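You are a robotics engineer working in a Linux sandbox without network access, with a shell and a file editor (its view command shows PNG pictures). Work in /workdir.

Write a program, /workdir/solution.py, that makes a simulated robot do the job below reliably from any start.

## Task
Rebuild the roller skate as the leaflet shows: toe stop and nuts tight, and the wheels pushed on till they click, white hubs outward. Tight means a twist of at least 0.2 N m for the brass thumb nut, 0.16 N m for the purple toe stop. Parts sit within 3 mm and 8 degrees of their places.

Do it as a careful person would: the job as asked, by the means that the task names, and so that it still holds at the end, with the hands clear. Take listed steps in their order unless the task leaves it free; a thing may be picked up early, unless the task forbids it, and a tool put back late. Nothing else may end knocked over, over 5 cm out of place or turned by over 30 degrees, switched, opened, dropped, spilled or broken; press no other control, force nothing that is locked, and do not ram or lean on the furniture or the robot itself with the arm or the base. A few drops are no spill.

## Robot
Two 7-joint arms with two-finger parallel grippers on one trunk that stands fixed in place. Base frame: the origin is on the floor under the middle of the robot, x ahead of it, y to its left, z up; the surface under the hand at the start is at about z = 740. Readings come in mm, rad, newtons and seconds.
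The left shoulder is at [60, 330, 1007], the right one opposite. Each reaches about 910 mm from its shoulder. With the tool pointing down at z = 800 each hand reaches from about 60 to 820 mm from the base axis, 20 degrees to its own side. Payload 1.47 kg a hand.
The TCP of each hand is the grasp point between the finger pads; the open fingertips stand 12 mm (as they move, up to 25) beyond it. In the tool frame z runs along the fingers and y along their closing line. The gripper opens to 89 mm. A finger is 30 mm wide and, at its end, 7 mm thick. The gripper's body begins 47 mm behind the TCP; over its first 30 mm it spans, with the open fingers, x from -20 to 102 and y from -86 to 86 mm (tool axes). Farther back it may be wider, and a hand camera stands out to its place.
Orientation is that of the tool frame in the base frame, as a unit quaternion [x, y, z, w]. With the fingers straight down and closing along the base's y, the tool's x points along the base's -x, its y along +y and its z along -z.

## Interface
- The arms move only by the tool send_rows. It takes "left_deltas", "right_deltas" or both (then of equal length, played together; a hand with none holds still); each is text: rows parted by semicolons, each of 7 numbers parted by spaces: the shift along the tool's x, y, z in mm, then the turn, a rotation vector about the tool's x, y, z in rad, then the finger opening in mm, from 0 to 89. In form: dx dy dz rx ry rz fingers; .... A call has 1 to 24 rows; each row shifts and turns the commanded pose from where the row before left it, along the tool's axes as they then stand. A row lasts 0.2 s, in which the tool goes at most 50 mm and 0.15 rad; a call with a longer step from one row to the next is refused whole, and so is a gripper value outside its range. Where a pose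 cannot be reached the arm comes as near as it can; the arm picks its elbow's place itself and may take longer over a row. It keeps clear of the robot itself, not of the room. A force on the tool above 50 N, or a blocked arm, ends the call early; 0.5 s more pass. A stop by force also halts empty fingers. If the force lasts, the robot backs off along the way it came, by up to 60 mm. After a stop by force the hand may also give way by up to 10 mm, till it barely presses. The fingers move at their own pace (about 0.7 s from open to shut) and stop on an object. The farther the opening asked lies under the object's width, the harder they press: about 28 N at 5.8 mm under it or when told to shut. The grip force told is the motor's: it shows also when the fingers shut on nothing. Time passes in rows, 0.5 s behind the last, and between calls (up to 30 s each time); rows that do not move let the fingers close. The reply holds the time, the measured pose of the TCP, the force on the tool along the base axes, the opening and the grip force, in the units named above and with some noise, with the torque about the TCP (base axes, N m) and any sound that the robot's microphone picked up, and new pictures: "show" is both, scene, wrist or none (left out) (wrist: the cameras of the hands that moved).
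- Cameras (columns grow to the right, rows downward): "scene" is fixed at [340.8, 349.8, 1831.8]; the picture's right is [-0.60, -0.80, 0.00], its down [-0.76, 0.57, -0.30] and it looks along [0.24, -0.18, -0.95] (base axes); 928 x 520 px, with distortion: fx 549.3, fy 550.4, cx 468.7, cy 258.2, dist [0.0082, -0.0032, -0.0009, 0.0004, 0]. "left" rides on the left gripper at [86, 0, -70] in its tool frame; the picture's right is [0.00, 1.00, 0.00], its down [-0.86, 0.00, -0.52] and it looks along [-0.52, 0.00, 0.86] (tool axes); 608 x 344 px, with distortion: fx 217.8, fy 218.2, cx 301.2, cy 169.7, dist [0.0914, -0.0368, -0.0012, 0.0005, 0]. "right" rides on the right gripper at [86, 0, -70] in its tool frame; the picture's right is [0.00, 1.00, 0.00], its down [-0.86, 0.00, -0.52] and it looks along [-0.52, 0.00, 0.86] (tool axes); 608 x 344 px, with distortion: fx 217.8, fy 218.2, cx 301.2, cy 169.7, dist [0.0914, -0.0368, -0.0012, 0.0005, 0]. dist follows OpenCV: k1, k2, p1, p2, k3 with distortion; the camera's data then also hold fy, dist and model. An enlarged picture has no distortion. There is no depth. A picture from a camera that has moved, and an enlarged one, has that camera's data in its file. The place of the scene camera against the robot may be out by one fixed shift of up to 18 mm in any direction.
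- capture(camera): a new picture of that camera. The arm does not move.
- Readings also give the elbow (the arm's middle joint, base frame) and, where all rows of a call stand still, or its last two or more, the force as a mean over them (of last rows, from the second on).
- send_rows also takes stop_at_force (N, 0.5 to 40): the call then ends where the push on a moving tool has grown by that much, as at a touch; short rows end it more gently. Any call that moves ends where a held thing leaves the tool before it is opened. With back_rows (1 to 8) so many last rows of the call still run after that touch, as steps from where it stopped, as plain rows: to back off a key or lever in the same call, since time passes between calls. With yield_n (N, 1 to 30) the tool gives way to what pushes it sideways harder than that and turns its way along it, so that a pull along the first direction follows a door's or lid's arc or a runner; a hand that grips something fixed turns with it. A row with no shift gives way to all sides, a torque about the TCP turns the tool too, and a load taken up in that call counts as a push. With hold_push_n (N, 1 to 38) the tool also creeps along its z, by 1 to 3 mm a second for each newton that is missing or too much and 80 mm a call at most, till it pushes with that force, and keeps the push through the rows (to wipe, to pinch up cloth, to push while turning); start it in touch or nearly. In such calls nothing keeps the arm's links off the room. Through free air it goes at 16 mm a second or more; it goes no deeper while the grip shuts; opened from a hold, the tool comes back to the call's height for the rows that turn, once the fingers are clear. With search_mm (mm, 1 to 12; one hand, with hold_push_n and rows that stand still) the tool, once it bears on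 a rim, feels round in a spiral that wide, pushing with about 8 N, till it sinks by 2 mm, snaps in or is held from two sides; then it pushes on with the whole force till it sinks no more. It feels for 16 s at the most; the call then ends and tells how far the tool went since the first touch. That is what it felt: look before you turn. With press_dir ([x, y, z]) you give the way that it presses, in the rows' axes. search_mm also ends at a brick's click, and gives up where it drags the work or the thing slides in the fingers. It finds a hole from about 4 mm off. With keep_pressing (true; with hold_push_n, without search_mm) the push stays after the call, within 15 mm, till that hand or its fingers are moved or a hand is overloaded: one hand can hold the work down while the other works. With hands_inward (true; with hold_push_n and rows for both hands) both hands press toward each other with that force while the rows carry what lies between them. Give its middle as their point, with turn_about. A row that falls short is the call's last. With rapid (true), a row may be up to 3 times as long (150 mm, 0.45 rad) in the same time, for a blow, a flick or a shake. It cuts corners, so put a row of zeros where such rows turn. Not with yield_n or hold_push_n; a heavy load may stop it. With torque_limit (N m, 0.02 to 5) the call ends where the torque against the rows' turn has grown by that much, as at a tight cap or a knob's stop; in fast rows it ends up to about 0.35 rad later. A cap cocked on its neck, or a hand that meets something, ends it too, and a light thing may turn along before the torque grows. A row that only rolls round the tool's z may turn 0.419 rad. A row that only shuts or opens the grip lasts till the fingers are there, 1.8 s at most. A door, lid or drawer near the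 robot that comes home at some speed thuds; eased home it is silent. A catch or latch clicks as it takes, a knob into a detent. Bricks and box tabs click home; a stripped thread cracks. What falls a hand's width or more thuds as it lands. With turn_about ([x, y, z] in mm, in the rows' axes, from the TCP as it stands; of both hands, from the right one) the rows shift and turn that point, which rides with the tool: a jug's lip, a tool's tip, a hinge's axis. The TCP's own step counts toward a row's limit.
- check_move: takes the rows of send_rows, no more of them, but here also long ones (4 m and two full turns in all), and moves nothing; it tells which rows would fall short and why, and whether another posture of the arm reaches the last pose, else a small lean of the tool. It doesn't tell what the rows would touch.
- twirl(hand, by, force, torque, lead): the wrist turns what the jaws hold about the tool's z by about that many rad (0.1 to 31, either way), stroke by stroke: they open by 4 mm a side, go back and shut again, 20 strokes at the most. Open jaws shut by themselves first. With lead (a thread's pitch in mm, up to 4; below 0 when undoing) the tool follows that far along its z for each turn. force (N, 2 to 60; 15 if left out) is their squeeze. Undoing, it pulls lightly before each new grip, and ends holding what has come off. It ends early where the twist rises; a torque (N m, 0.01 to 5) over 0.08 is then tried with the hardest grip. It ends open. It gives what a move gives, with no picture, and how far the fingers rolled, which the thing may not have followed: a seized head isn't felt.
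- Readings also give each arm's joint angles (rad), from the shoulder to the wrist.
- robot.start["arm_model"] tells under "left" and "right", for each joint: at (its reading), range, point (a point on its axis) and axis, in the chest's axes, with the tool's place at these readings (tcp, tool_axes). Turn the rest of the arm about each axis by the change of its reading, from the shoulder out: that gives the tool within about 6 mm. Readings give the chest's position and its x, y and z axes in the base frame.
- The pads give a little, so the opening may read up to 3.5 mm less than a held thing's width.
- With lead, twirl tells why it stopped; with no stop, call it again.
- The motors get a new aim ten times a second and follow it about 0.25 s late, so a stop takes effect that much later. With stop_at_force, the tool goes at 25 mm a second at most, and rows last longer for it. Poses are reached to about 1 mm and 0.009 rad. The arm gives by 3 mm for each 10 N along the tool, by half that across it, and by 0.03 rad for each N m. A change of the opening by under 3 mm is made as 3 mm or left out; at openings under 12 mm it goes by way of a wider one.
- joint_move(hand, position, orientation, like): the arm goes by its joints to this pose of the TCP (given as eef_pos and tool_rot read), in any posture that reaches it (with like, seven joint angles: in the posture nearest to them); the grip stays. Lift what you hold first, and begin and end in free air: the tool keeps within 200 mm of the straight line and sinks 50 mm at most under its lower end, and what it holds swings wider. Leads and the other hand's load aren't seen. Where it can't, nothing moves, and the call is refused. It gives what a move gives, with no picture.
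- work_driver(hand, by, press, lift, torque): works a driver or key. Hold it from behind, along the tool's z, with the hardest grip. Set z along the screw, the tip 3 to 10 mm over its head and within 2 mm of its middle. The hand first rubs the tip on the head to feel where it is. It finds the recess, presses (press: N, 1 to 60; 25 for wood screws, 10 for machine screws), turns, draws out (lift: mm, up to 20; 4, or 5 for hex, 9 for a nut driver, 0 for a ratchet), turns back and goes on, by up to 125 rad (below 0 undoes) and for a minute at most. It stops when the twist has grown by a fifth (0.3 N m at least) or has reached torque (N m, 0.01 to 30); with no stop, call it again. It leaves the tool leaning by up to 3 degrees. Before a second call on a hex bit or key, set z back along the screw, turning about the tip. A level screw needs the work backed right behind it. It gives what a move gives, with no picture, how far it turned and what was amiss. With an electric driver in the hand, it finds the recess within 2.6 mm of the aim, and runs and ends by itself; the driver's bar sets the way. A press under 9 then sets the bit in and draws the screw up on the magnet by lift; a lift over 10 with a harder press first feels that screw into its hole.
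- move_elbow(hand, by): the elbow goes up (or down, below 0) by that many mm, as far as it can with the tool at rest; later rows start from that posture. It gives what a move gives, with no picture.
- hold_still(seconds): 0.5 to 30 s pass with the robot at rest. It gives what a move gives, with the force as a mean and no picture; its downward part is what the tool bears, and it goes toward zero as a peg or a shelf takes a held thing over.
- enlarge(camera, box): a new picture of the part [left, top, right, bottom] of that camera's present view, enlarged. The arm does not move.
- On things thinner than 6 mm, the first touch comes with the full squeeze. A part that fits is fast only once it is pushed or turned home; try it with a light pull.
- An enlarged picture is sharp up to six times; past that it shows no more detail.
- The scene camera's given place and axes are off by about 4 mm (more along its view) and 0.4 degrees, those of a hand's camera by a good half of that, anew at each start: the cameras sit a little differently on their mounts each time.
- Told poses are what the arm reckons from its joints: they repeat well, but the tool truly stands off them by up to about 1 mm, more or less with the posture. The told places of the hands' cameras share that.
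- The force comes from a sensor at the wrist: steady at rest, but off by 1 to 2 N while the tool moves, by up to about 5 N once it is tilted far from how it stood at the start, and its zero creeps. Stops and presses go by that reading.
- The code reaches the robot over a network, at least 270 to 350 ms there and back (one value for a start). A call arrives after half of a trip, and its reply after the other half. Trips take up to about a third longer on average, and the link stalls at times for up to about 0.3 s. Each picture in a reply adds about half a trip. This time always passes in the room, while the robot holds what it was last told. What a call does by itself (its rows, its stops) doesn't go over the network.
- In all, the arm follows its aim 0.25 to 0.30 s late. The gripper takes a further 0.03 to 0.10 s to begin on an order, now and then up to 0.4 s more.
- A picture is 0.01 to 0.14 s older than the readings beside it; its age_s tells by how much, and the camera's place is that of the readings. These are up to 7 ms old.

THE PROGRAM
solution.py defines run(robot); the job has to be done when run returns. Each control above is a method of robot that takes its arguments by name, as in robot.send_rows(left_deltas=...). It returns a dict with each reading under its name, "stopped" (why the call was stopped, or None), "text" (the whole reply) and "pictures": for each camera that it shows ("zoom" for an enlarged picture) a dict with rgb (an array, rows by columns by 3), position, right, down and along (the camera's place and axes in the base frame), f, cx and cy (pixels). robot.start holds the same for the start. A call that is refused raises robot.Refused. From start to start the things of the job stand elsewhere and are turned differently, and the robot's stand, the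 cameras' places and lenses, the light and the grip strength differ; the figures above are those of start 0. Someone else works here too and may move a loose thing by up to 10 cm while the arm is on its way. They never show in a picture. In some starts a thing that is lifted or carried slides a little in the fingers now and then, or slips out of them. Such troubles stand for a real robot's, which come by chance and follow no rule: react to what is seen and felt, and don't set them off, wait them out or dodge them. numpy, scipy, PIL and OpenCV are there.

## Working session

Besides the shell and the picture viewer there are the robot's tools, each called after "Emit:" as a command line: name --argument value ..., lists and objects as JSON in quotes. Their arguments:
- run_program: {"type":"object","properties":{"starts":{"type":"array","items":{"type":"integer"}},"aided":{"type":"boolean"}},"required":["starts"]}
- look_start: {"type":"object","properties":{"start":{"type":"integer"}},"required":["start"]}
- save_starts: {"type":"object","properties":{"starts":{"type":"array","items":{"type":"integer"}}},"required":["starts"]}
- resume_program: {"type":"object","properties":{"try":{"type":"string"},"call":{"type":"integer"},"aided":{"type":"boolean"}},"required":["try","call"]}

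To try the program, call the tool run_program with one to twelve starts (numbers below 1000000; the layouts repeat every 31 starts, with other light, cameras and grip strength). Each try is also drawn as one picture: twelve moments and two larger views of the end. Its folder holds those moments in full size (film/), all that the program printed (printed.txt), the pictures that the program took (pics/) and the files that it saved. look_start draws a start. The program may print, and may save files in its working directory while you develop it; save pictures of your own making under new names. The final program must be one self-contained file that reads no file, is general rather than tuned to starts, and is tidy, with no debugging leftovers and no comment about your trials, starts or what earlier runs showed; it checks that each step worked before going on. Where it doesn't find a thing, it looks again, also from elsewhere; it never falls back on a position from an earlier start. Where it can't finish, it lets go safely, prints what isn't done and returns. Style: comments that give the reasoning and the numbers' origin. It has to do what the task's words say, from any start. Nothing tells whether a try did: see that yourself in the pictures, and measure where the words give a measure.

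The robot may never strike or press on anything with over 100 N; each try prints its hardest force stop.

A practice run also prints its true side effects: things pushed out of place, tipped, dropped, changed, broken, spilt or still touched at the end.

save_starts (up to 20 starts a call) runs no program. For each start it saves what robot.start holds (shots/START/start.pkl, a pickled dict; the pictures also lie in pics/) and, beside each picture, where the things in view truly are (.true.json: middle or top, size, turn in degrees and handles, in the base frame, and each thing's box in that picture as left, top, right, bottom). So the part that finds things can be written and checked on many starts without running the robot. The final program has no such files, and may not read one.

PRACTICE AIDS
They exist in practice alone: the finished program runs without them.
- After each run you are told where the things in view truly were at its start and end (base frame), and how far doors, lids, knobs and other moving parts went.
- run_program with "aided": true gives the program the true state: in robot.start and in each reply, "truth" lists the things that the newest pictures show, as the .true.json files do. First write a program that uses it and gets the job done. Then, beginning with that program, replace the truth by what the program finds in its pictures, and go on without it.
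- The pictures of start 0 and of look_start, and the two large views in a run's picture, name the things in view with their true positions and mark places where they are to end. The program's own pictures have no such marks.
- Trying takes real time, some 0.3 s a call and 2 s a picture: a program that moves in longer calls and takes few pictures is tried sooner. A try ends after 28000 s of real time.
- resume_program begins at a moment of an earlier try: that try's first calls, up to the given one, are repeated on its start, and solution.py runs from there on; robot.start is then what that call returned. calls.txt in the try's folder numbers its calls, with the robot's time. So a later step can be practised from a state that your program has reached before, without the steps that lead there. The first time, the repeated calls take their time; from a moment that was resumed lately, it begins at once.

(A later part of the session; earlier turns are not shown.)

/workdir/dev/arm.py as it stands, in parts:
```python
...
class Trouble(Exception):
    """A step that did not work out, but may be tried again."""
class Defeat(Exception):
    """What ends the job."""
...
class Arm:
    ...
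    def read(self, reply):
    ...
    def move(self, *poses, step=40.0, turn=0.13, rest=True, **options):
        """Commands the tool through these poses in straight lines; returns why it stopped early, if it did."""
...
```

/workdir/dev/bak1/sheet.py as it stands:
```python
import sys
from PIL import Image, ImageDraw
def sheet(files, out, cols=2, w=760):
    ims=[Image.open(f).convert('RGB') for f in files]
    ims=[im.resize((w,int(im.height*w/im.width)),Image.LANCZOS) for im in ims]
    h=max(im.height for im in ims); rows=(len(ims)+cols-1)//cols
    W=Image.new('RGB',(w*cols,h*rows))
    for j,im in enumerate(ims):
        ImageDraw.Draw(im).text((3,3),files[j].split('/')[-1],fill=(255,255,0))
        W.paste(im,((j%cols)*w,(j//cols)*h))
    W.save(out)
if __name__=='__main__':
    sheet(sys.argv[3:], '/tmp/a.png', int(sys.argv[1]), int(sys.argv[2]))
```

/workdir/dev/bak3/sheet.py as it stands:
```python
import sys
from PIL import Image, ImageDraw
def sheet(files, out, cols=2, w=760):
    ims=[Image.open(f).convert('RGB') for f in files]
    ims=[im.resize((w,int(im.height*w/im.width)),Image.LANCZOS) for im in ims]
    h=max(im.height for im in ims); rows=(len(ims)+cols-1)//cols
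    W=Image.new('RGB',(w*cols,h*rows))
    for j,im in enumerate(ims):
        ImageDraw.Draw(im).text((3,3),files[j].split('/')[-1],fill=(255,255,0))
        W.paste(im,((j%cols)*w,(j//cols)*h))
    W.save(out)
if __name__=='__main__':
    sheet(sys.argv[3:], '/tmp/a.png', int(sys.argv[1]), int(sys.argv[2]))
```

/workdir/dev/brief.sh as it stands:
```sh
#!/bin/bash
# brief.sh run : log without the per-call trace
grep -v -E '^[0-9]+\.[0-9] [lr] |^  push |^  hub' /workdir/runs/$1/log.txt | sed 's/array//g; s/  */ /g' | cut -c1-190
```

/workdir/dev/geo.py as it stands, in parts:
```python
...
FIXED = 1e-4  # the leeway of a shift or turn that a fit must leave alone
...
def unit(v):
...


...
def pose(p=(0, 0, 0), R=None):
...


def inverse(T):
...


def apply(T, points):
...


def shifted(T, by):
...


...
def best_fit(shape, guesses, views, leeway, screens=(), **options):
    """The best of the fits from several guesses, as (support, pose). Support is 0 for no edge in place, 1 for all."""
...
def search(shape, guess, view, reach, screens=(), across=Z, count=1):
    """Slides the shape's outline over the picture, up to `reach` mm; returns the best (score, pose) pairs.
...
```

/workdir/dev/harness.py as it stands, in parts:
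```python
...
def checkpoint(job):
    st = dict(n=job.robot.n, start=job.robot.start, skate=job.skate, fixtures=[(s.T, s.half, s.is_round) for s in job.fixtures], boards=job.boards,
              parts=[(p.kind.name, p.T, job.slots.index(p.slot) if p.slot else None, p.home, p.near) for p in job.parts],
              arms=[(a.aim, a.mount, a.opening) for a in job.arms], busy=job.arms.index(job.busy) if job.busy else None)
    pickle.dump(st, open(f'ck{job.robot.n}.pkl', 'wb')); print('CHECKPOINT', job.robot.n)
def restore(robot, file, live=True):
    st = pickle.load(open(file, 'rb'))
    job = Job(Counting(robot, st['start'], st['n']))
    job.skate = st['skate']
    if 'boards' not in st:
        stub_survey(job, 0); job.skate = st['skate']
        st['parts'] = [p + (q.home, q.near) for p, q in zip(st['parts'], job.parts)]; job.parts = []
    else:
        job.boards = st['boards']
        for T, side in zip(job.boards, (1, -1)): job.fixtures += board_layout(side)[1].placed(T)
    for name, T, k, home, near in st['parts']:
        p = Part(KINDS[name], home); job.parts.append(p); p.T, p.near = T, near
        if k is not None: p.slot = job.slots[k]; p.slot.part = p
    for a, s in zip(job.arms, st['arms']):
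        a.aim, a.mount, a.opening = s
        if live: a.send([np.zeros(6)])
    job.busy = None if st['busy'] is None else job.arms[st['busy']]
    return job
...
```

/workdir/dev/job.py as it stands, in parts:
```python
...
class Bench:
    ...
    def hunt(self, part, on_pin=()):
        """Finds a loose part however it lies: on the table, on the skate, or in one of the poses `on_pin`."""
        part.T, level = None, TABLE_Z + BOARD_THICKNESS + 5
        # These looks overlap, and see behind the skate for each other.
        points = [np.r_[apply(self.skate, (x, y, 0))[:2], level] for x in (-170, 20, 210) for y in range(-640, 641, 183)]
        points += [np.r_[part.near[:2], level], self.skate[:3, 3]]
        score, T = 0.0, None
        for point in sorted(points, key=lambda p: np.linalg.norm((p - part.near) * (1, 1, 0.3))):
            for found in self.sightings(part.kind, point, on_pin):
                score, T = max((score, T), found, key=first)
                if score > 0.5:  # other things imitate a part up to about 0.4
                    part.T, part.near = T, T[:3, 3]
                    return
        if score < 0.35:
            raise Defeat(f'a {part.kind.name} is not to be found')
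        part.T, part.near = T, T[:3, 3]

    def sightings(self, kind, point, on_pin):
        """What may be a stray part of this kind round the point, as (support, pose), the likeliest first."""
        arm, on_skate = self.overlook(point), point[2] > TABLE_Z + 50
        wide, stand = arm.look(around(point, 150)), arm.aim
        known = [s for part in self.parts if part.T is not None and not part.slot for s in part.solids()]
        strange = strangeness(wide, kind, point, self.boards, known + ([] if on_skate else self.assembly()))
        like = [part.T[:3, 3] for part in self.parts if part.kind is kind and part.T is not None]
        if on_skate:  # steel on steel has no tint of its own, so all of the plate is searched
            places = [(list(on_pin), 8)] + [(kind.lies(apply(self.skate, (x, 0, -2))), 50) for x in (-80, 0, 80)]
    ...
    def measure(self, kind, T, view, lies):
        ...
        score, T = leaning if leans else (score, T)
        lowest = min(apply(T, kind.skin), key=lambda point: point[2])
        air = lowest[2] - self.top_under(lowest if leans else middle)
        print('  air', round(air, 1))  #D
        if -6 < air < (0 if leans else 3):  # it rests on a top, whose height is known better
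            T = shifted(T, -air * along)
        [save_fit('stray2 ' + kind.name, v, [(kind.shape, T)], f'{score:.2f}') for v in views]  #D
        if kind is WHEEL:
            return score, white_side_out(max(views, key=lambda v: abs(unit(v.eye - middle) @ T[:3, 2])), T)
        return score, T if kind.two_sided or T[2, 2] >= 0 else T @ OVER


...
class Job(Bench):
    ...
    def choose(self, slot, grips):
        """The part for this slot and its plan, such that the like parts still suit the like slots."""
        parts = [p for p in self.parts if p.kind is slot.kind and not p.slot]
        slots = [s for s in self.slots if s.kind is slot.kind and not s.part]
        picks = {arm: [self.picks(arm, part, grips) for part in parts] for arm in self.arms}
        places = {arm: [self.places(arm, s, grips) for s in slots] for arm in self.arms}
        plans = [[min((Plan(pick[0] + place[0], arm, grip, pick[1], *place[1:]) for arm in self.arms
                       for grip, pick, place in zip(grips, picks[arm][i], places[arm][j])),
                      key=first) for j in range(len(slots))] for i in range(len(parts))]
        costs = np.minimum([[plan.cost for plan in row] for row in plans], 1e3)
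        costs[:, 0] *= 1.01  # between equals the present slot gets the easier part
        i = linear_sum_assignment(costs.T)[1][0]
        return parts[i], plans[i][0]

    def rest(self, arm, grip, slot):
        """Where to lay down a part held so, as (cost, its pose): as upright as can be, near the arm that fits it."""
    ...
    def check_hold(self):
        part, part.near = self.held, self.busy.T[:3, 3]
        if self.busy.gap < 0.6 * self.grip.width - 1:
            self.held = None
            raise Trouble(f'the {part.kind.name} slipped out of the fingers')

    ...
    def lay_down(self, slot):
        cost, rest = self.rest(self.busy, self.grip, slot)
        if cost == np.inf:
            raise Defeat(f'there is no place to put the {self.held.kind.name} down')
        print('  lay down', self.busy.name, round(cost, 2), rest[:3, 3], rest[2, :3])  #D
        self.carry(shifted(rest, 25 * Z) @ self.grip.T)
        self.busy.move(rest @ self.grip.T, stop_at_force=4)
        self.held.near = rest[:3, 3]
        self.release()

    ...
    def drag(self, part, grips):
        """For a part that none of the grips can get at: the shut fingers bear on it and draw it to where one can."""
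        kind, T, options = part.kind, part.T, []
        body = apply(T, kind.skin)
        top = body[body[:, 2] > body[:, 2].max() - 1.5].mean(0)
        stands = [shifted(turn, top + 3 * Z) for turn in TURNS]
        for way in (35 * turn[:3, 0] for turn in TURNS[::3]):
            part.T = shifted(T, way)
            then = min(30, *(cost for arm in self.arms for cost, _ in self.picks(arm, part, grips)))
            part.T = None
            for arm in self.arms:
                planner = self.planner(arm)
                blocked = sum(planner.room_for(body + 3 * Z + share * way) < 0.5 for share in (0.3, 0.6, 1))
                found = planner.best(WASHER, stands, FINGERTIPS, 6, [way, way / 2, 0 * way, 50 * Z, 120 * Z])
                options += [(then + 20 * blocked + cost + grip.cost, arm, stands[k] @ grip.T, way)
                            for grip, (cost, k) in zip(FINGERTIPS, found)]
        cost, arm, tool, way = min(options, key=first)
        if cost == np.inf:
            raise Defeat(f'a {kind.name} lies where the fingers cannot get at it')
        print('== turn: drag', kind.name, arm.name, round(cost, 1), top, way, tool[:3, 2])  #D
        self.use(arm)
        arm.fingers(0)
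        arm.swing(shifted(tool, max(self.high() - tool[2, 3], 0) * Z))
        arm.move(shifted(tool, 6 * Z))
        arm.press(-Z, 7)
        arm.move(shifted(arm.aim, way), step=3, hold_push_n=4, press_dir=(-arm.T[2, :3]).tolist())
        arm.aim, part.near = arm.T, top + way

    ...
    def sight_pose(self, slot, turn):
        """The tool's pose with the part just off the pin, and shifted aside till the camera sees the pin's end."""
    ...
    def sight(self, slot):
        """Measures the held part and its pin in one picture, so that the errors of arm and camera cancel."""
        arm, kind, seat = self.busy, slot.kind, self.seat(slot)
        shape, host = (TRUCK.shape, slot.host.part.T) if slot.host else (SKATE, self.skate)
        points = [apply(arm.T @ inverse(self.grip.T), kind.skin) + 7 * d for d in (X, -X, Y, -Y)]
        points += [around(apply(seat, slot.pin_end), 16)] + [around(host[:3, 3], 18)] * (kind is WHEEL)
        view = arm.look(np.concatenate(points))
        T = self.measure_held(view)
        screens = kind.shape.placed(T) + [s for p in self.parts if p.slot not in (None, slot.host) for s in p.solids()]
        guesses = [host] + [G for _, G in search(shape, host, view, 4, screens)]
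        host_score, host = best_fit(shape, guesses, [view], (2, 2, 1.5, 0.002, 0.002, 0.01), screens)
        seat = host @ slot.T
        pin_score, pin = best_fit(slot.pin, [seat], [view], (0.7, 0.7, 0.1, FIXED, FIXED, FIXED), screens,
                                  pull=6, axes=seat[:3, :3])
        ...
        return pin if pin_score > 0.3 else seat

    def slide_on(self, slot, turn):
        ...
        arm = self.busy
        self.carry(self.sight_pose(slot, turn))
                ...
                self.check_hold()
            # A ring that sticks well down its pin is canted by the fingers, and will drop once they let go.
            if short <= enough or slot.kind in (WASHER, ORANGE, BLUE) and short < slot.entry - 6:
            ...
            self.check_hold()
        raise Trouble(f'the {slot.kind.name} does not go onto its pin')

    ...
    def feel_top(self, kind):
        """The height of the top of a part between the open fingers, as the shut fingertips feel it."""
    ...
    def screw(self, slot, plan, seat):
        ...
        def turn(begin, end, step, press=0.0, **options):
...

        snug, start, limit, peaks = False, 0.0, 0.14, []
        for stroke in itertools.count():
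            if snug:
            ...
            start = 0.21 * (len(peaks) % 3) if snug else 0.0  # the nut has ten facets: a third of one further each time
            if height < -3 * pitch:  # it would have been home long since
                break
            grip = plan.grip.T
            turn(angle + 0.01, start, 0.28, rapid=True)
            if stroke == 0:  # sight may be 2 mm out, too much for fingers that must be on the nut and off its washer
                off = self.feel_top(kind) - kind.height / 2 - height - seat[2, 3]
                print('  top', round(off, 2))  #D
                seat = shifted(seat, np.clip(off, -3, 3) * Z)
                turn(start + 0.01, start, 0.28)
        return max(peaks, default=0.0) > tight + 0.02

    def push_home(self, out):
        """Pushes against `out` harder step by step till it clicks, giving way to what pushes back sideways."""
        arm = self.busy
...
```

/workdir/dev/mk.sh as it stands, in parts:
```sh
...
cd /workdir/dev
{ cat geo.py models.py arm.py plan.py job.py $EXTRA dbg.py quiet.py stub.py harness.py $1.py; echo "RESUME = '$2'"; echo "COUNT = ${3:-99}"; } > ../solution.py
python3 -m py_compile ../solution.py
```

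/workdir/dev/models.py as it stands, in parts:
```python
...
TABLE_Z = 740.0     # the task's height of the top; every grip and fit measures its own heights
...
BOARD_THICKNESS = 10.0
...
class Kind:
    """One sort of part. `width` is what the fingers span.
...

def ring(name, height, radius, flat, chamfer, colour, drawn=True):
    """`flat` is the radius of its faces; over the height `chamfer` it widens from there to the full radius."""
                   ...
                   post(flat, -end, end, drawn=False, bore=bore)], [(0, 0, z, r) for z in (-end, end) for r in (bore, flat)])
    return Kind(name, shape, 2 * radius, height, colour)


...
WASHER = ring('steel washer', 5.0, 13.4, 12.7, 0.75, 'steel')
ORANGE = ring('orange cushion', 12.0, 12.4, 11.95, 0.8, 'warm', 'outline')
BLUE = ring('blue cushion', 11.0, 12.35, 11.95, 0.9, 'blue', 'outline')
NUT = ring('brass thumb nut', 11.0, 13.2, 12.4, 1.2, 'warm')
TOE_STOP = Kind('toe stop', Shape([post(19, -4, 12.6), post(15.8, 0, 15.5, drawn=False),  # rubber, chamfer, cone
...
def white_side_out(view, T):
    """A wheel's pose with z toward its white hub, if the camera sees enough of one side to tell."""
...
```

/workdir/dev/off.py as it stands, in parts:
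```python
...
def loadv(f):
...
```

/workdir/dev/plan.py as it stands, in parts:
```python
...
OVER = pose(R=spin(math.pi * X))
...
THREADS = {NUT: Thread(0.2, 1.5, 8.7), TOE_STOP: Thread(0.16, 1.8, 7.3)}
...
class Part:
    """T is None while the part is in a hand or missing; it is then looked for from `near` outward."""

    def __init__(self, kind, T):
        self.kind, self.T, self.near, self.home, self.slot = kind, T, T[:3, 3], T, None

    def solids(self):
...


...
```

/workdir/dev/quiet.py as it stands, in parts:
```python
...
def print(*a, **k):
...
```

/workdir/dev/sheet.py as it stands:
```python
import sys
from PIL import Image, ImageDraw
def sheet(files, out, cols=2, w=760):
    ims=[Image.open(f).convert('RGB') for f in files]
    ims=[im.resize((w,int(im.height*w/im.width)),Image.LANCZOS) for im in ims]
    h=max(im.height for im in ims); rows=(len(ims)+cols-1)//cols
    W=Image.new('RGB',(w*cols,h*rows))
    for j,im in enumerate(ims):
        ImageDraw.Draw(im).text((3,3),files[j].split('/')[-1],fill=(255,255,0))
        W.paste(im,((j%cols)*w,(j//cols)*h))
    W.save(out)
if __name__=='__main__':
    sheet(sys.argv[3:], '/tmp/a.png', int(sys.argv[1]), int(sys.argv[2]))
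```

```bash
cd /workdir/dev; ./brief.sh 040_start10 | grep -v -E "^ step|wide|stray|two looks|air|room" | cut -c1-140 | awk '/ stroke /{n++; if(n%4) next} {print}' | head -90
```

```text
NOTE resuming (np.float64(1.0944580133199102), '/workdir/runs/032_start10/ck348.pkl')
CHECKPOINT 350
== rear brass thumb nut: left cost 5.75 from [718.69 496.63 756.07] z [ 0.47 -0.44 -0.77] -> [ 0.49 0.41 -0.77] arc 110
 pick brass thumb nut 0.51 (([718.29, 496.83, 756.16]), ([-0.39, 0.2 , 0.09]), ([-0., -0., 0.]))
NOTE drop brass thumb nut [714. 501. 917.] 0.35
rear brass thumb nut: the brass thumb nut slipped out of the fingers; trying again
NOTE found brass thumb nut [756. 526. 756.] up [ 0. -0. 1.] true [756.0, 527.0, 755.0] 180
== rear brass thumb nut: left cost 6.36 from [755.83 526.36 755.53] z [ 0.47 -0.17 -0.86] -> [ 0.43 0.25 -0.87] arc 100
 pick brass thumb nut 0.6 (([755.73, 527.25, 757.35]), ([-0.1 , 0.9 , 1.82]), ([-0., -0., -0.]))
 held 0.51 [1.07 0.11 0.13] [ 0.06 0.21 -0. ] slid 0.6 [1.41 0.08 1.65] [0.24 0.75 0.01]
 host 0.82 [0.19 0.38 1.45] pin 0.71 [ 0.01 0.04 -0. ]
 felt -3.27 [-0.07 -0.92 -3.27]
 top -9.97
rear brass thumb nut: the brass thumb nut slipped out of the fingers; trying again
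NOTE found brass thumb nut [760. 111. 955.] up [ 0. -0. 1.] true [761.0, 110.0, 954.0] 179
== rear brass thumb nut: left cost 7.37 from [759.76 110.69 955.1 ] z [ 0.63 0.11 -0.76] -> [ 0.49 0.41 -0.77] arc 110
 pick brass thumb nut 0.49 (([759.98, 110.75, 955.79]), ([0.22, 0.06, 0.68]), ([ 0., -0., 0.]))
 held 0.56 [ 1.17 -0.16 0.3 ] [ 0.05 0.11 -0. ] slid 0.63 [ 1.27 -0.13 1.6 ] [ 0.3 0.5 -0. ]
 host 0.91 [-0.24 0. 1.65] pin 0.89 [-0. 0.02 -0. ]
 felt -2.06 [ 1.65 0.07 -2.06]
 top -10.2
rear brass thumb nut: the brass thumb nut slipped out of the fingers; trying again
NOTE found brass thumb nut [759. 111. 955.] up [ 0. -0. 1.] true [760.0, 110.0, 954.0] 179
== rear brass thumb nut: left cost 8.02 from [759.26 110.51 954.76] z [ 0.47 -0.17 -0.86] -> [ 0.43 0.25 -0.87] arc 100
 pick brass thumb nut 0.48 (([759.77, 110.66, 956.59]), ([0.51, 0.15, 1.82]), ([0., 0., 0.]))
 held 0.54 [1.45 0.48 0.1 ] [0.05 0.23 0. ] slid 0.6 [1.69 0.49 1.47] [ 0.25 1. -0.01]
 host 0.85 [0.03 0.23 1.66] pin 0.77 [0.02 0.05 0. ]
 felt -2.51 [ 1.2 -1.14 -2.51]
 top -10.24
rear brass thumb nut: the brass thumb nut slipped out of the fingers; trying again
NOTE found brass thumb nut [759. 110. 955.] up [ 0. -0. 1.] true [760.0, 110.0, 954.0] 179
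== rear brass thumb nut: right cost 10.06 from [ 781.17 -329.75 756.37] z [ 0.75 0.13 -0.64] -> [ 0.38 0.66 -0.64] arc 60
 pick brass thumb nut 0.5 (([ 780.24, -331.1 , 757.02]), ([-0.93, -1.35, 0.66]), ([-0., -0., 0.]))
 held 0.55 [-0.42 -0.25 0.02] [ 0.04 -0.06 -0. ] slid 0.63 [-0.53 -0.23 1.54] [ 0.1 -0.74 -0.01]
 host 0.78 [0.82 0.97 2.13] pin 0.84 [-0.02 -0.03 0. ]
 felt 8.33 [7.41 7.66 8.25]
 stroke 8.7 False 60 [ 0.59 -0.21 8.79] F [-1.4 1. 3.8] 26.8
 top -0.66
 stroke 7.7 False 60 [-0.46 0.48 7.41] F [-2.7 -0.2 3.2] 26.0
 tightened 0.03 drift 0.098 8
 stroke 6.68 False 60 [-0.28 -0.86 6.76] F [-2.3 0.6 4.1] 26.0
 stroke 5.68 False 60 [-0.31 -1.51 5.97] F [-1.7 -0.6 3.2] 26.8
 stroke 4.67 False 61 [-0.2 -0.7 5.06] F [-1. -0.2 3.2] 26.0
 stroke 3.66 False 60 [-0.7 -0.32 3.7 ] F [-2.4 0. 3.8] 26.4
 stroke 2.66 False 61 [-1.13 -0.55 2.66] F [-2.6 0.3 2.5] 26.8
 stroke 1.65 False 61 [-1.12 -0.58 1.8 ] F [-1.6 1.2 2.8] 26.0
 stroke 0.64 False 61 [-0.95 -0.58 0.83] F [-1.5 0.5 3.8] 26.8
 stroke -0.37 False 61 [-0.79 -0.75 0.51] F [-0.5 0.7 3. ] 26.8
 stroke -1.38 False 60 [-1. -0.4 0.27] F [-0.2 -0.3 3.3] 26.8
 tightened 0.057 drift 0.097 8
 tightened 0.032 drift -0.002 8
 tightened 0.046 drift 0.027 8
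 stroke -2.68 False 61 [-0.6 -0.35 0.35] F [-0.5 0.4 3.5] 26.8
 tightened 0.034 drift 0.081 8
 tightened 0.07 drift 0.054 8
 tightened 0.055 drift 0.016 8
 tightened 0.002 drift 0.063 8
 stroke -4.07 False 60 [-0.71 -0.38 0.48] F [0. 0. 2.5] 26.8
 tightened 0.025 drift 0.094 8
 seated 0.36 [-0.34 0.05 6.41] [1.28 0.13 0. ]
rear brass thumb nut: the brass thumb nut is not on its pin; trying again
DEFEAT a brass thumb nut is not to be found
```

```bash
cd /workdir/runs/040_start10; ls f*pick* f*sight* | head -12; python3 /workdir/dev/sheet.py 2 700 $(ls f*pick*.jpg | head -2) $(ls f*sight*.jpg | sed -n '1p;4p')
```

```text
f001_pick_brass_thumb_nut.jpg
f006_pick_brass_thumb_nut.jpg
f007_sight_rear_brass_thumb_nut.jpg
f012_pick_brass_thumb_nut.jpg
f013_sight_rear_brass_thumb_nut.jpg
f223_pick_brass_thumb_nut.jpg
f224_sight_rear_brass_thumb_nut.jpg
f432_pick_brass_thumb_nut.jpg
f433_sight_rear_brass_thumb_nut.jpg
```

View /tmp/a.png

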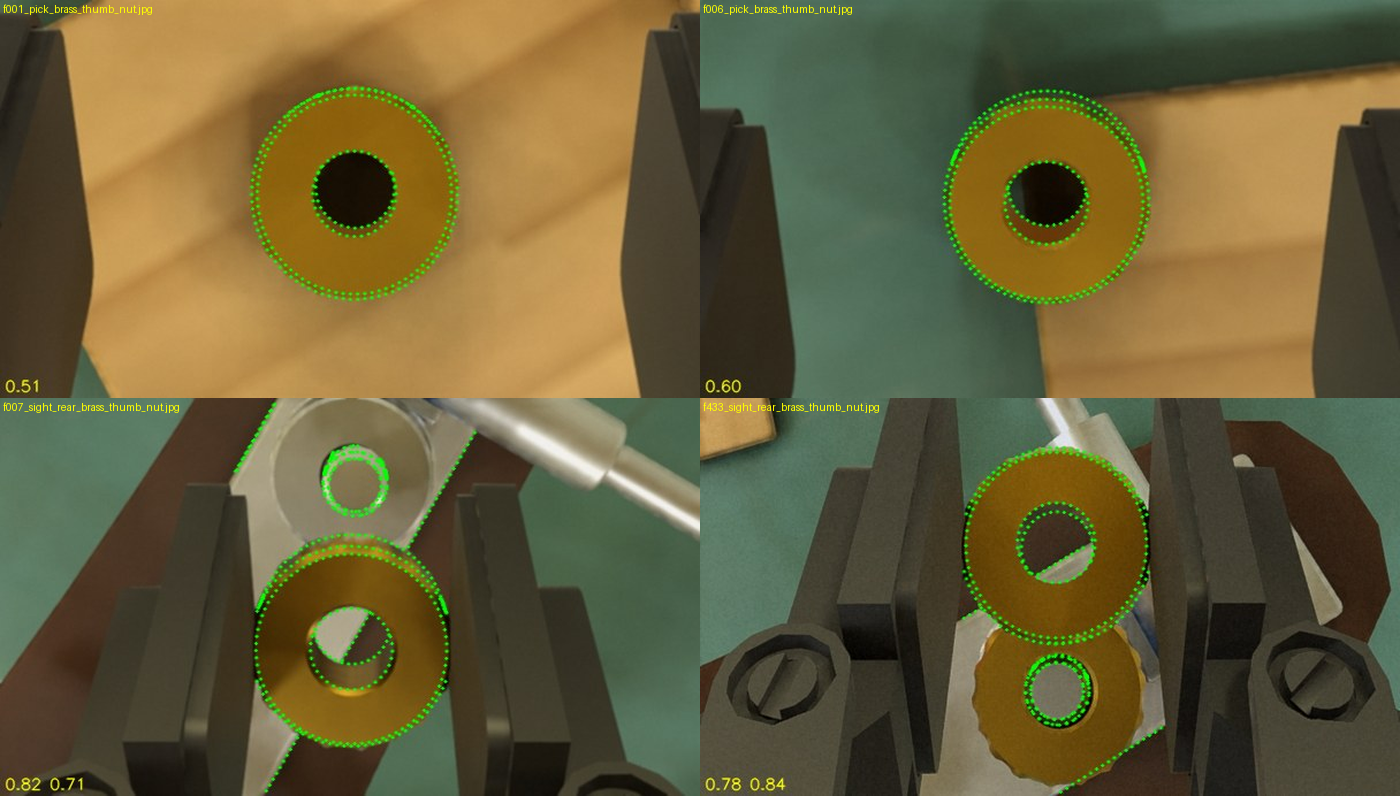

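```bash
cd /workdir/runs; grep -h -A1 -E "^  held" 03[23]*/log.txt | grep host | awk '{print $2}' | sort -n | head -12 | tr '\n' ' '; echo; for r in 032_start1{0,1,2,3,4,5} 033_start16 034_start17; do ../dev/brief.sh $r | grep -m1 host; done; python3 /workdir/dev/sheet.py 2 700 032_start14/f*sight_toe*.jpg 032_start10/f*sight_toe*.jpg 032_start12/f*sight_toe*.jpg 033_start16/f*sight_toe*.jpg
```

```text
0.0 0.0 0.0 0.0 0.0 0.0 0.0 0.31 0.36 0.39 0.45 0.45 
 host 0.6 [0.05 0.51 0.55] pin 0.65 [ 0.2 -0.03 -0. ]
 host 0.76 [ 0.29 -0.8 0.09] pin 0.67 [ 0.13 -0.15 -0. ]
 host 0.67 [0.13 1.23 0.86] pin 0.49 [ 0.12 -0.11 -0. ]
 host 0.72 [-0.14 0.57 -0.06] pin 0.57 [ 0.14 -0.08 -0. ]
 host 0.39 [-2.05 -6.27 1.94] pin 0.2 [-0.1 -0.19 -0. ]
 host 0.73 [ 0.5 -0.63 0.73] pin 0.69 [ 0.11 -0.01 -0. ]
 host 0.8 [0.95 0.25 0.29] pin 0.71 [ 0.08 -0.02 -0. ]
 host 0.76 [-0.47 0.58 0.1 ] pin 0.57 [ 0.11 -0.02 -0. ]
```

View /tmp/a.png

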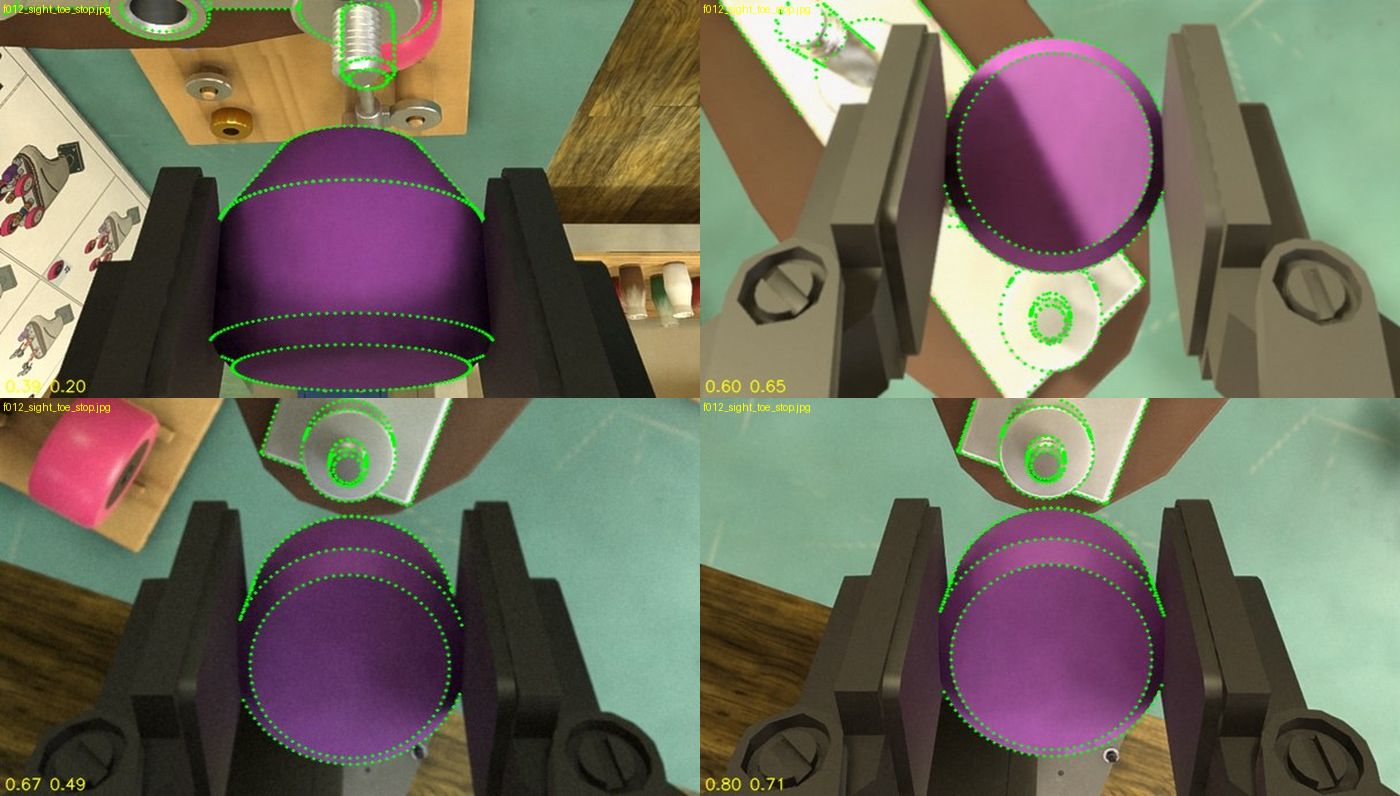

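```bash
cd /workdir/runs; for r in 032_start1{0,2,3,4,5} 033_start16; do ../dev/brief.sh $r | grep -E "^== |host|pressed|felt" | grep -B1 -A2 -E "host 0\.[0-3]" | cut -c1-170; done | head -60
```

```text
== front left wheel: left cost 5.57 from [521.43 109.73 756.43] z [ 0.71 -0.16 -0.68] -> [ 0.3 -0.77 -0.57] arc 0
 host 0.0 [0. 0. 0.] pin 0.0 [0. 0. 0.]
 pressed 31.09 [ 1.25 1. 31.09]
 felt 5.61 [1.77 1.26 5.53]
 host 0.0 [0. 0. 0.] pin 0.0 [0. 0. 0.]
 pressed 30.82 [ 0.23 0.66 30.82]
 felt 5.7 [0.64 1.65 5.61]
 host 0.0 [0. 0. 0.] pin 0.0 [0. 0. 0.]
 pressed 30.91 [ 0.61 0.52 30.91]
 felt 5.69 [0.77 1.77 5.69]
== front left wheel: left cost 5.54 from [520.71 107.83 756.55] z [ 0.73 -0.42 -0.54] -> [ 0.36 -0.65 -0.67] arc 0
 host 0.0 [0. 0. 0.] pin 0.0 [0. 0. 0.]
 pressed 31.78 [ 1.15 -0.68 31.78]
 felt 19.68 [ 3.81 1.78 19.61]
 host 0.0 [0. 0. 0.] pin 0.0 [0. 0. 0.]
 pressed 31.96 [ 0.35 -0.12 31.96]
 felt 19.04 [ 3.21 2.17 18.94]
 host 0.0 [0. 0. 0.] pin 0.0 [0. 0. 0.]
 pressed 31.72 [ 0.49 -0.35 31.72]
 felt 15.5 [ 2.68 2.59 15.02]
--
== front left wheel: left cost 5.62 from [518.89 109.78 756.4 ] z [ 0.77 -0.27 -0.58] -> [ 0.28 -0.5 -0.82] arc 0
 host 0.36 [-0.46 0.41 -0.46] pin 0.2 [-0.22 0. 0.31]
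 pressed 29.78 [ 0.11 0.49 29.69]
 felt 4.42 [0.41 1.33 4.42]
--
 felt 4.88 [0.17 1.92 5. ]
 host 0.31 [-0.87 -0.03 0.35] pin 0.19 [-0.27 0.01 -0.43]
 pressed 31.94 [-1.12 -0.15 31.94]
 felt 4.32 [0.93 1.16 4.32]
== toe stop: left cost 9.50 from [645.04 28.32 755.57] z [ 0.32 0.38 -0.87] -> [ 0. 0.5 -0.87] arc 100
 host 0.39 [-2.05 -6.27 1.94] pin 0.2 [-0.1 -0.19 -0. ]
 felt 2.14 [-5.65 1.69 2.14]
== lower rear steel washer: left cost 2.17 from [705.3 252.61 761.6 ] z [ 0.29 -0.41 -0.87] -> [ 0.47 -0.17 -0.87] arc 0
--
== front left wheel: left cost 5.05 from [595.22 268.98 773.36] z [ 0.56 -0.08 -0.82] -> [ 0.32 -0.77 -0.55] arc 0
 host 0.0 [0. 0. 0.] pin 0.0 [0. 0. 0.]
 pressed 18.34 [ 0.34 0.65 17.21]
 felt 3.83 [0.9 1. 3.83]
```

```bash
cd /workdir/dev; mkdir -p bak5; cp *.py bak5/; python3 - <<'EOF'
def sub(s, a, b, n=1):
    assert s.count(a) >= 1, a
    assert n is None or s.count(a) == n, (s.count(a), a)
    return s.replace(a, b)
s=open('plan.py').read()
s=sub(s,'''    """T is None while the part is in a hand or missing; it is then looked for from `near` outward."""

    def __init__(self, kind, T):
        self.kind, self.T, self.near, self.home, self.slot = kind, T, T[:3, 3], T, None
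''','''    """T is None while the part is in a hand or missing; it is then looked for from its `last` pose outward."""

    def __init__(self, kind, T):
        self.kind, self.T, self.last, self.slot = kind, T, T, None
''')
open('plan.py','w').write(s)
s=open('models.py').read()
s=sub(s,'''def ring(name, height, radius, flat, chamfer, colour, drawn=True):''','''def ring(name, height, radius, flat, chamfer, colour, drawn=True, ups=(Z, X)):''')
s=sub(s,'''    return Kind(name, shape, 2 * radius, height, colour)''','''    return Kind(name, shape, 2 * radius, height, colour, ups)''')
s=sub(s,'''NUT = ring('brass thumb nut', 11.0, 13.2, 12.4, 1.2, 'warm')''','''NUT = ring('brass thumb nut', 11.0, 13.2, 12.4, 1.2, 'warm', ups=(Z, X, -Z))''')
open('models.py','w').write(s)
s=open('job.py').read()
old=s[s.index("        part.T, level = None, TABLE_Z + BOARD_THICKNESS + 5"):s.index("    def sightings(")]
new='''        part.T, near, level = None, part.last[:3, 3], TABLE_Z + BOARD_THICKNESS + 5
        # These looks overlap, and see behind the skate for each other.
        points = [np.r_[apply(self.skate, (x, y, 0))[:2], level] for x in (-170, 20, 210) for y in range(-640, 641, 183)]
        points += [np.r_[near[:2], level], self.skate[:3, 3]]
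        points.sort(key=lambda point: np.linalg.norm((point - near) * (1, 1, 0.3)))
        score, T = 0.0, None
        for found in (found for point in points for found in self.sightings(part.kind, point, on_pin)):
            score, T = max((score, T), found, key=first)
            if score > 0.48:  # other things imitate a part up to about 0.4
                break
        if score < 0.35:
            raise Defeat(f'a {part.kind.name} is not to be found')
        # A ring's faces are alike. The nut's only look so: it is taken to lie as it was last, till its thread tells.
        up = part.last[:3, 2] if part.kind is NUT else T[:3, 2] if part.kind.two_sided else Z
        part.T = part.last = T if T[:3, 2] @ up >= 0 else T @ OVER

'''
s=s.replace(old,new)
s=sub(s,'''            return score, white_side_out(max(views, key=lambda v: abs(unit(v.eye - middle) @ T[:3, 2])), T)
        return score, T if kind.two_sided or T[2, 2] >= 0 else T @ OVER
''','''            T = white_side_out(max(views, key=lambda v: abs(unit(v.eye - middle) @ T[:3, 2])), T)
        return score, T
''')
s=sub(s,'''        costs[:, 0] *= 1.01  # between equals the present slot gets the easier part
''','''        costs[:, 0] *= 1.01  # between equals the present slot gets the easier part
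        costs[:, 0] -= [1e4 * (part.T[2, 3] > TABLE_Z + 100) for part in parts]  # one that lies on the skate is in the way
''')
s=sub(s,'''        part, part.near = self.held, self.busy.T[:3, 3]
''','''        part = self.held
        part.last = self.busy.T @ inverse(self.grip.T)
''')
s=sub(s,'''        self.held.near = rest[:3, 3]
''','''        self.held.last = rest
''')
s=sub(s,"arm.aim, part.near = arm.T, top + way","arm.aim, part.last = arm.T, shifted(T, way)")
s=sub(s,"search(shape, host, view, 4, screens)]","search(shape, host, view, 4, screens, view.axes[2])]")
old=s[s.index("            # A ring that sticks well down"):s.index("        raise Trouble(f'the {slot.kind.name} does not go onto its pin')")]
new='''            upside_down = slot.kind is NUT and short < slot.entry - 7  # its thread takes from one side only
            if slot.kind in THREADS and short <= enough and not upside_down:
                return shifted(seat, ((arm.T @ held)[:3, 3] - seat[:3, 3]) * (1, 1, 0))  # feel is finer than sight
            # A ring that sticks well down its pin is canted by the fingers, and will drop once they let go.
            if slot.kind not in THREADS and short <= enough or slot.kind in (WASHER, ORANGE, BLUE) and short < slot.entry - 6:
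                return seat
            arm.move(shifted(arm.aim, (slot.entry + 12 - short) * out), self.sight_pose(slot, turn), step=8)
            if upside_down:
                self.grip = self.grip._replace(T=OVER @ self.grip.T)
            self.check_hold()
            if upside_down:
                raise Trouble(f'the {slot.kind.name} slides over the thread, so it is upside down')
'''
s=s.replace(old,new)
old=s[s.index("            if height < -3 * pitch:  # it would"):s.index("        return max(peaks, default=0.0)")]
new='''            grip = plan.grip.T
            turn(angle + 0.01, start, 0.28, rapid=True)
            if stroke == 0 or stroke % 7 == 0 and not snug:  # the fingers must stay on the nut and off its washer
                off = self.feel_top(kind) - kind.height / 2 - height - seat[2, 3]
                print('  top', round(off, 2))  #D
                if stroke == 0:  # sight may be 2 mm out
                    seat = shifted(seat, np.clip(off, -3, 3) * Z)
                else:           # the part may lag behind the fingers
                    height += off
                turn(start + 0.01, start, 0.28)
'''
s=s.replace(old,new)
s=sub(s,"for stroke in itertools.count():","for stroke in range(70):  # the shortest arc takes about 45")
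open('job.py','w').write(s)
s=open('harness.py').read()
s=sub(s,"if p.slot else None, p.home, p.near)","if p.slot else None, p.last, p.last[:3, 3])")
s=sub(s,"p.T, p.near = T, near","p.T, p.last = T, T if T is not None else pose(near)")
open('harness.py','w').write(s)
EOF
grep -n "near\b" job.py | head -20; grep -n "\.home" *.py | grep -v "^t\|^e\|job_old"
cat > t43.py <<'EOF'
exec(open('/workdir/dev/off.py').read())
fs=sorted(glob.glob('/workdir/runs/040_start10/v*stray2_brass*.pkl'))
fs=[f for f in fs if int(f.split('/v')[-1][:3])<12]+sorted(glob.glob('/workdir/runs/032_start12/v*stray2_brass*.pkl'))+sorted(glob.glob('/workdir/runs/03[23]*/v*pick_brass*.pkl'))[:8]+sorted(glob.glob('/workdir/runs/03[23]*/v*seated*brass*.pkl'))[:6]
V=[loadv(f) for f in fs]
for args in [(13.2,12.4,1.2,True),(13.2,12.4,1.2,'outline'),(13.2,12.6,1.2,'outline'),(13.2,12.8,1.2,'outline'),(13.0,12.6,1.0,'outline'),(13.2,12.6,1.2,False),(13.0,12.8,0.6,'outline')]:
    k=ring('n',11.0,*args[:3],'warm',args[3]); r=[]
    for v,p in V:
        if not p: continue
        s,T=best_fit(k.shape,[p[0]],[v],(2,2,0.3,FIXED,FIXED,FIXED)); r.append(s)
    print(args,np.round(r,2),np.mean(r).round(3))
EOF
python3 t43.py
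```

```text
144:        part.T, near, level = None, part.last[:3, 3], TABLE_Z + BOARD_THICKNESS + 5
147:        points += [np.r_[near[:2], level], self.skate[:3, 3]]
148:        points.sort(key=lambda point: np.linalg.norm((point - near) * (1, 1, 0.3)))
290:        """Where to lay down a part held so, as (cost, its pose): as upright as can be, near the arm that fits it."""
294:        spots.append((3, apply(self.skate, (-200, 0, TABLE_Z - self.skate[2, 3]))))  # in easy reach, but near the edge
500:        near = shifted(seat @ turn, (slot.entry + 12) * seat[:3, 2])
502:        forward = unit(np.cross((near @ grip)[:3, 1], seat[:3, 2]))
505:                T = shifted(near, aside * spin(angle * seat[:3, 2]) @ forward)
509:        return near @ grip
562:            # Heights are measured to about 1.5 mm. A thread begins at the pin's end; a wheel gets stiff near its seat.
harness.py:26:        st['parts'] = [p + (q.home, q.near) for p, q in zip(st['parts'], job.parts)]; job.parts = []
(13.2, 12.4, 1.2, True) [0.63 0.52 0.49 0.52 0.58 0.55 0.52 0.5  0.46 0.57 0.55 0.57 0.61 0.59 0.53 0.55 0.48 0.51 0.51 0.56] 0.54
(13.2, 12.4, 1.2, 'outline') [0.61 0.58 0.54 0.6  0.58 0.61 0.52 0.5  0.46 0.57 0.57 0.57 0.61 0.6  0.54 0.55 0.49 0.55 0.51 0.57] 0.555
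(13.2, 12.6, 1.2, 'outline') [0.68 0.62 0.56 0.61 0.64 0.63 0.56 0.53 0.5  0.57 0.57 0.56 0.64 0.59 0.54 0.53 0.49 0.52 0.49 0.54] 0.569
(13.2, 12.8, 1.2, 'outline') [0.68 0.61 0.51 0.59 0.72 0.6  0.6  0.6  0.54 0.57 0.53 0.56 0.63 0.57 0.56 0.56 0.52 0.51 0.53 0.53] 0.578
(13.0, 12.6, 1.0, 'outline') [0.73 0.64 0.61 0.6  0.65 0.68 0.58 0.57 0.52 0.56 0.6  0.57 0.65 0.62 0.54 0.54 0.49 0.49 0.49 0.53] 0.583
(13.2, 12.6, 1.2, False) [0.74 0.71 0.61 0.63 0.53 0.76 0.58 0.57 0.55 0.56 0.64 0.61 0.66 0.67 0.6  0.56 0.52 0.51 0.53 0.57] 0.605
(13.0, 12.8, 0.6, 'outline') [0.74 0.67 0.55 0.57 0.72 0.64 0.65 0.66 0.56 0.61 0.56 0.61 0.66 0.59 0.6  0.62 0.55 0.48 0.56 0.55] 0.608
```

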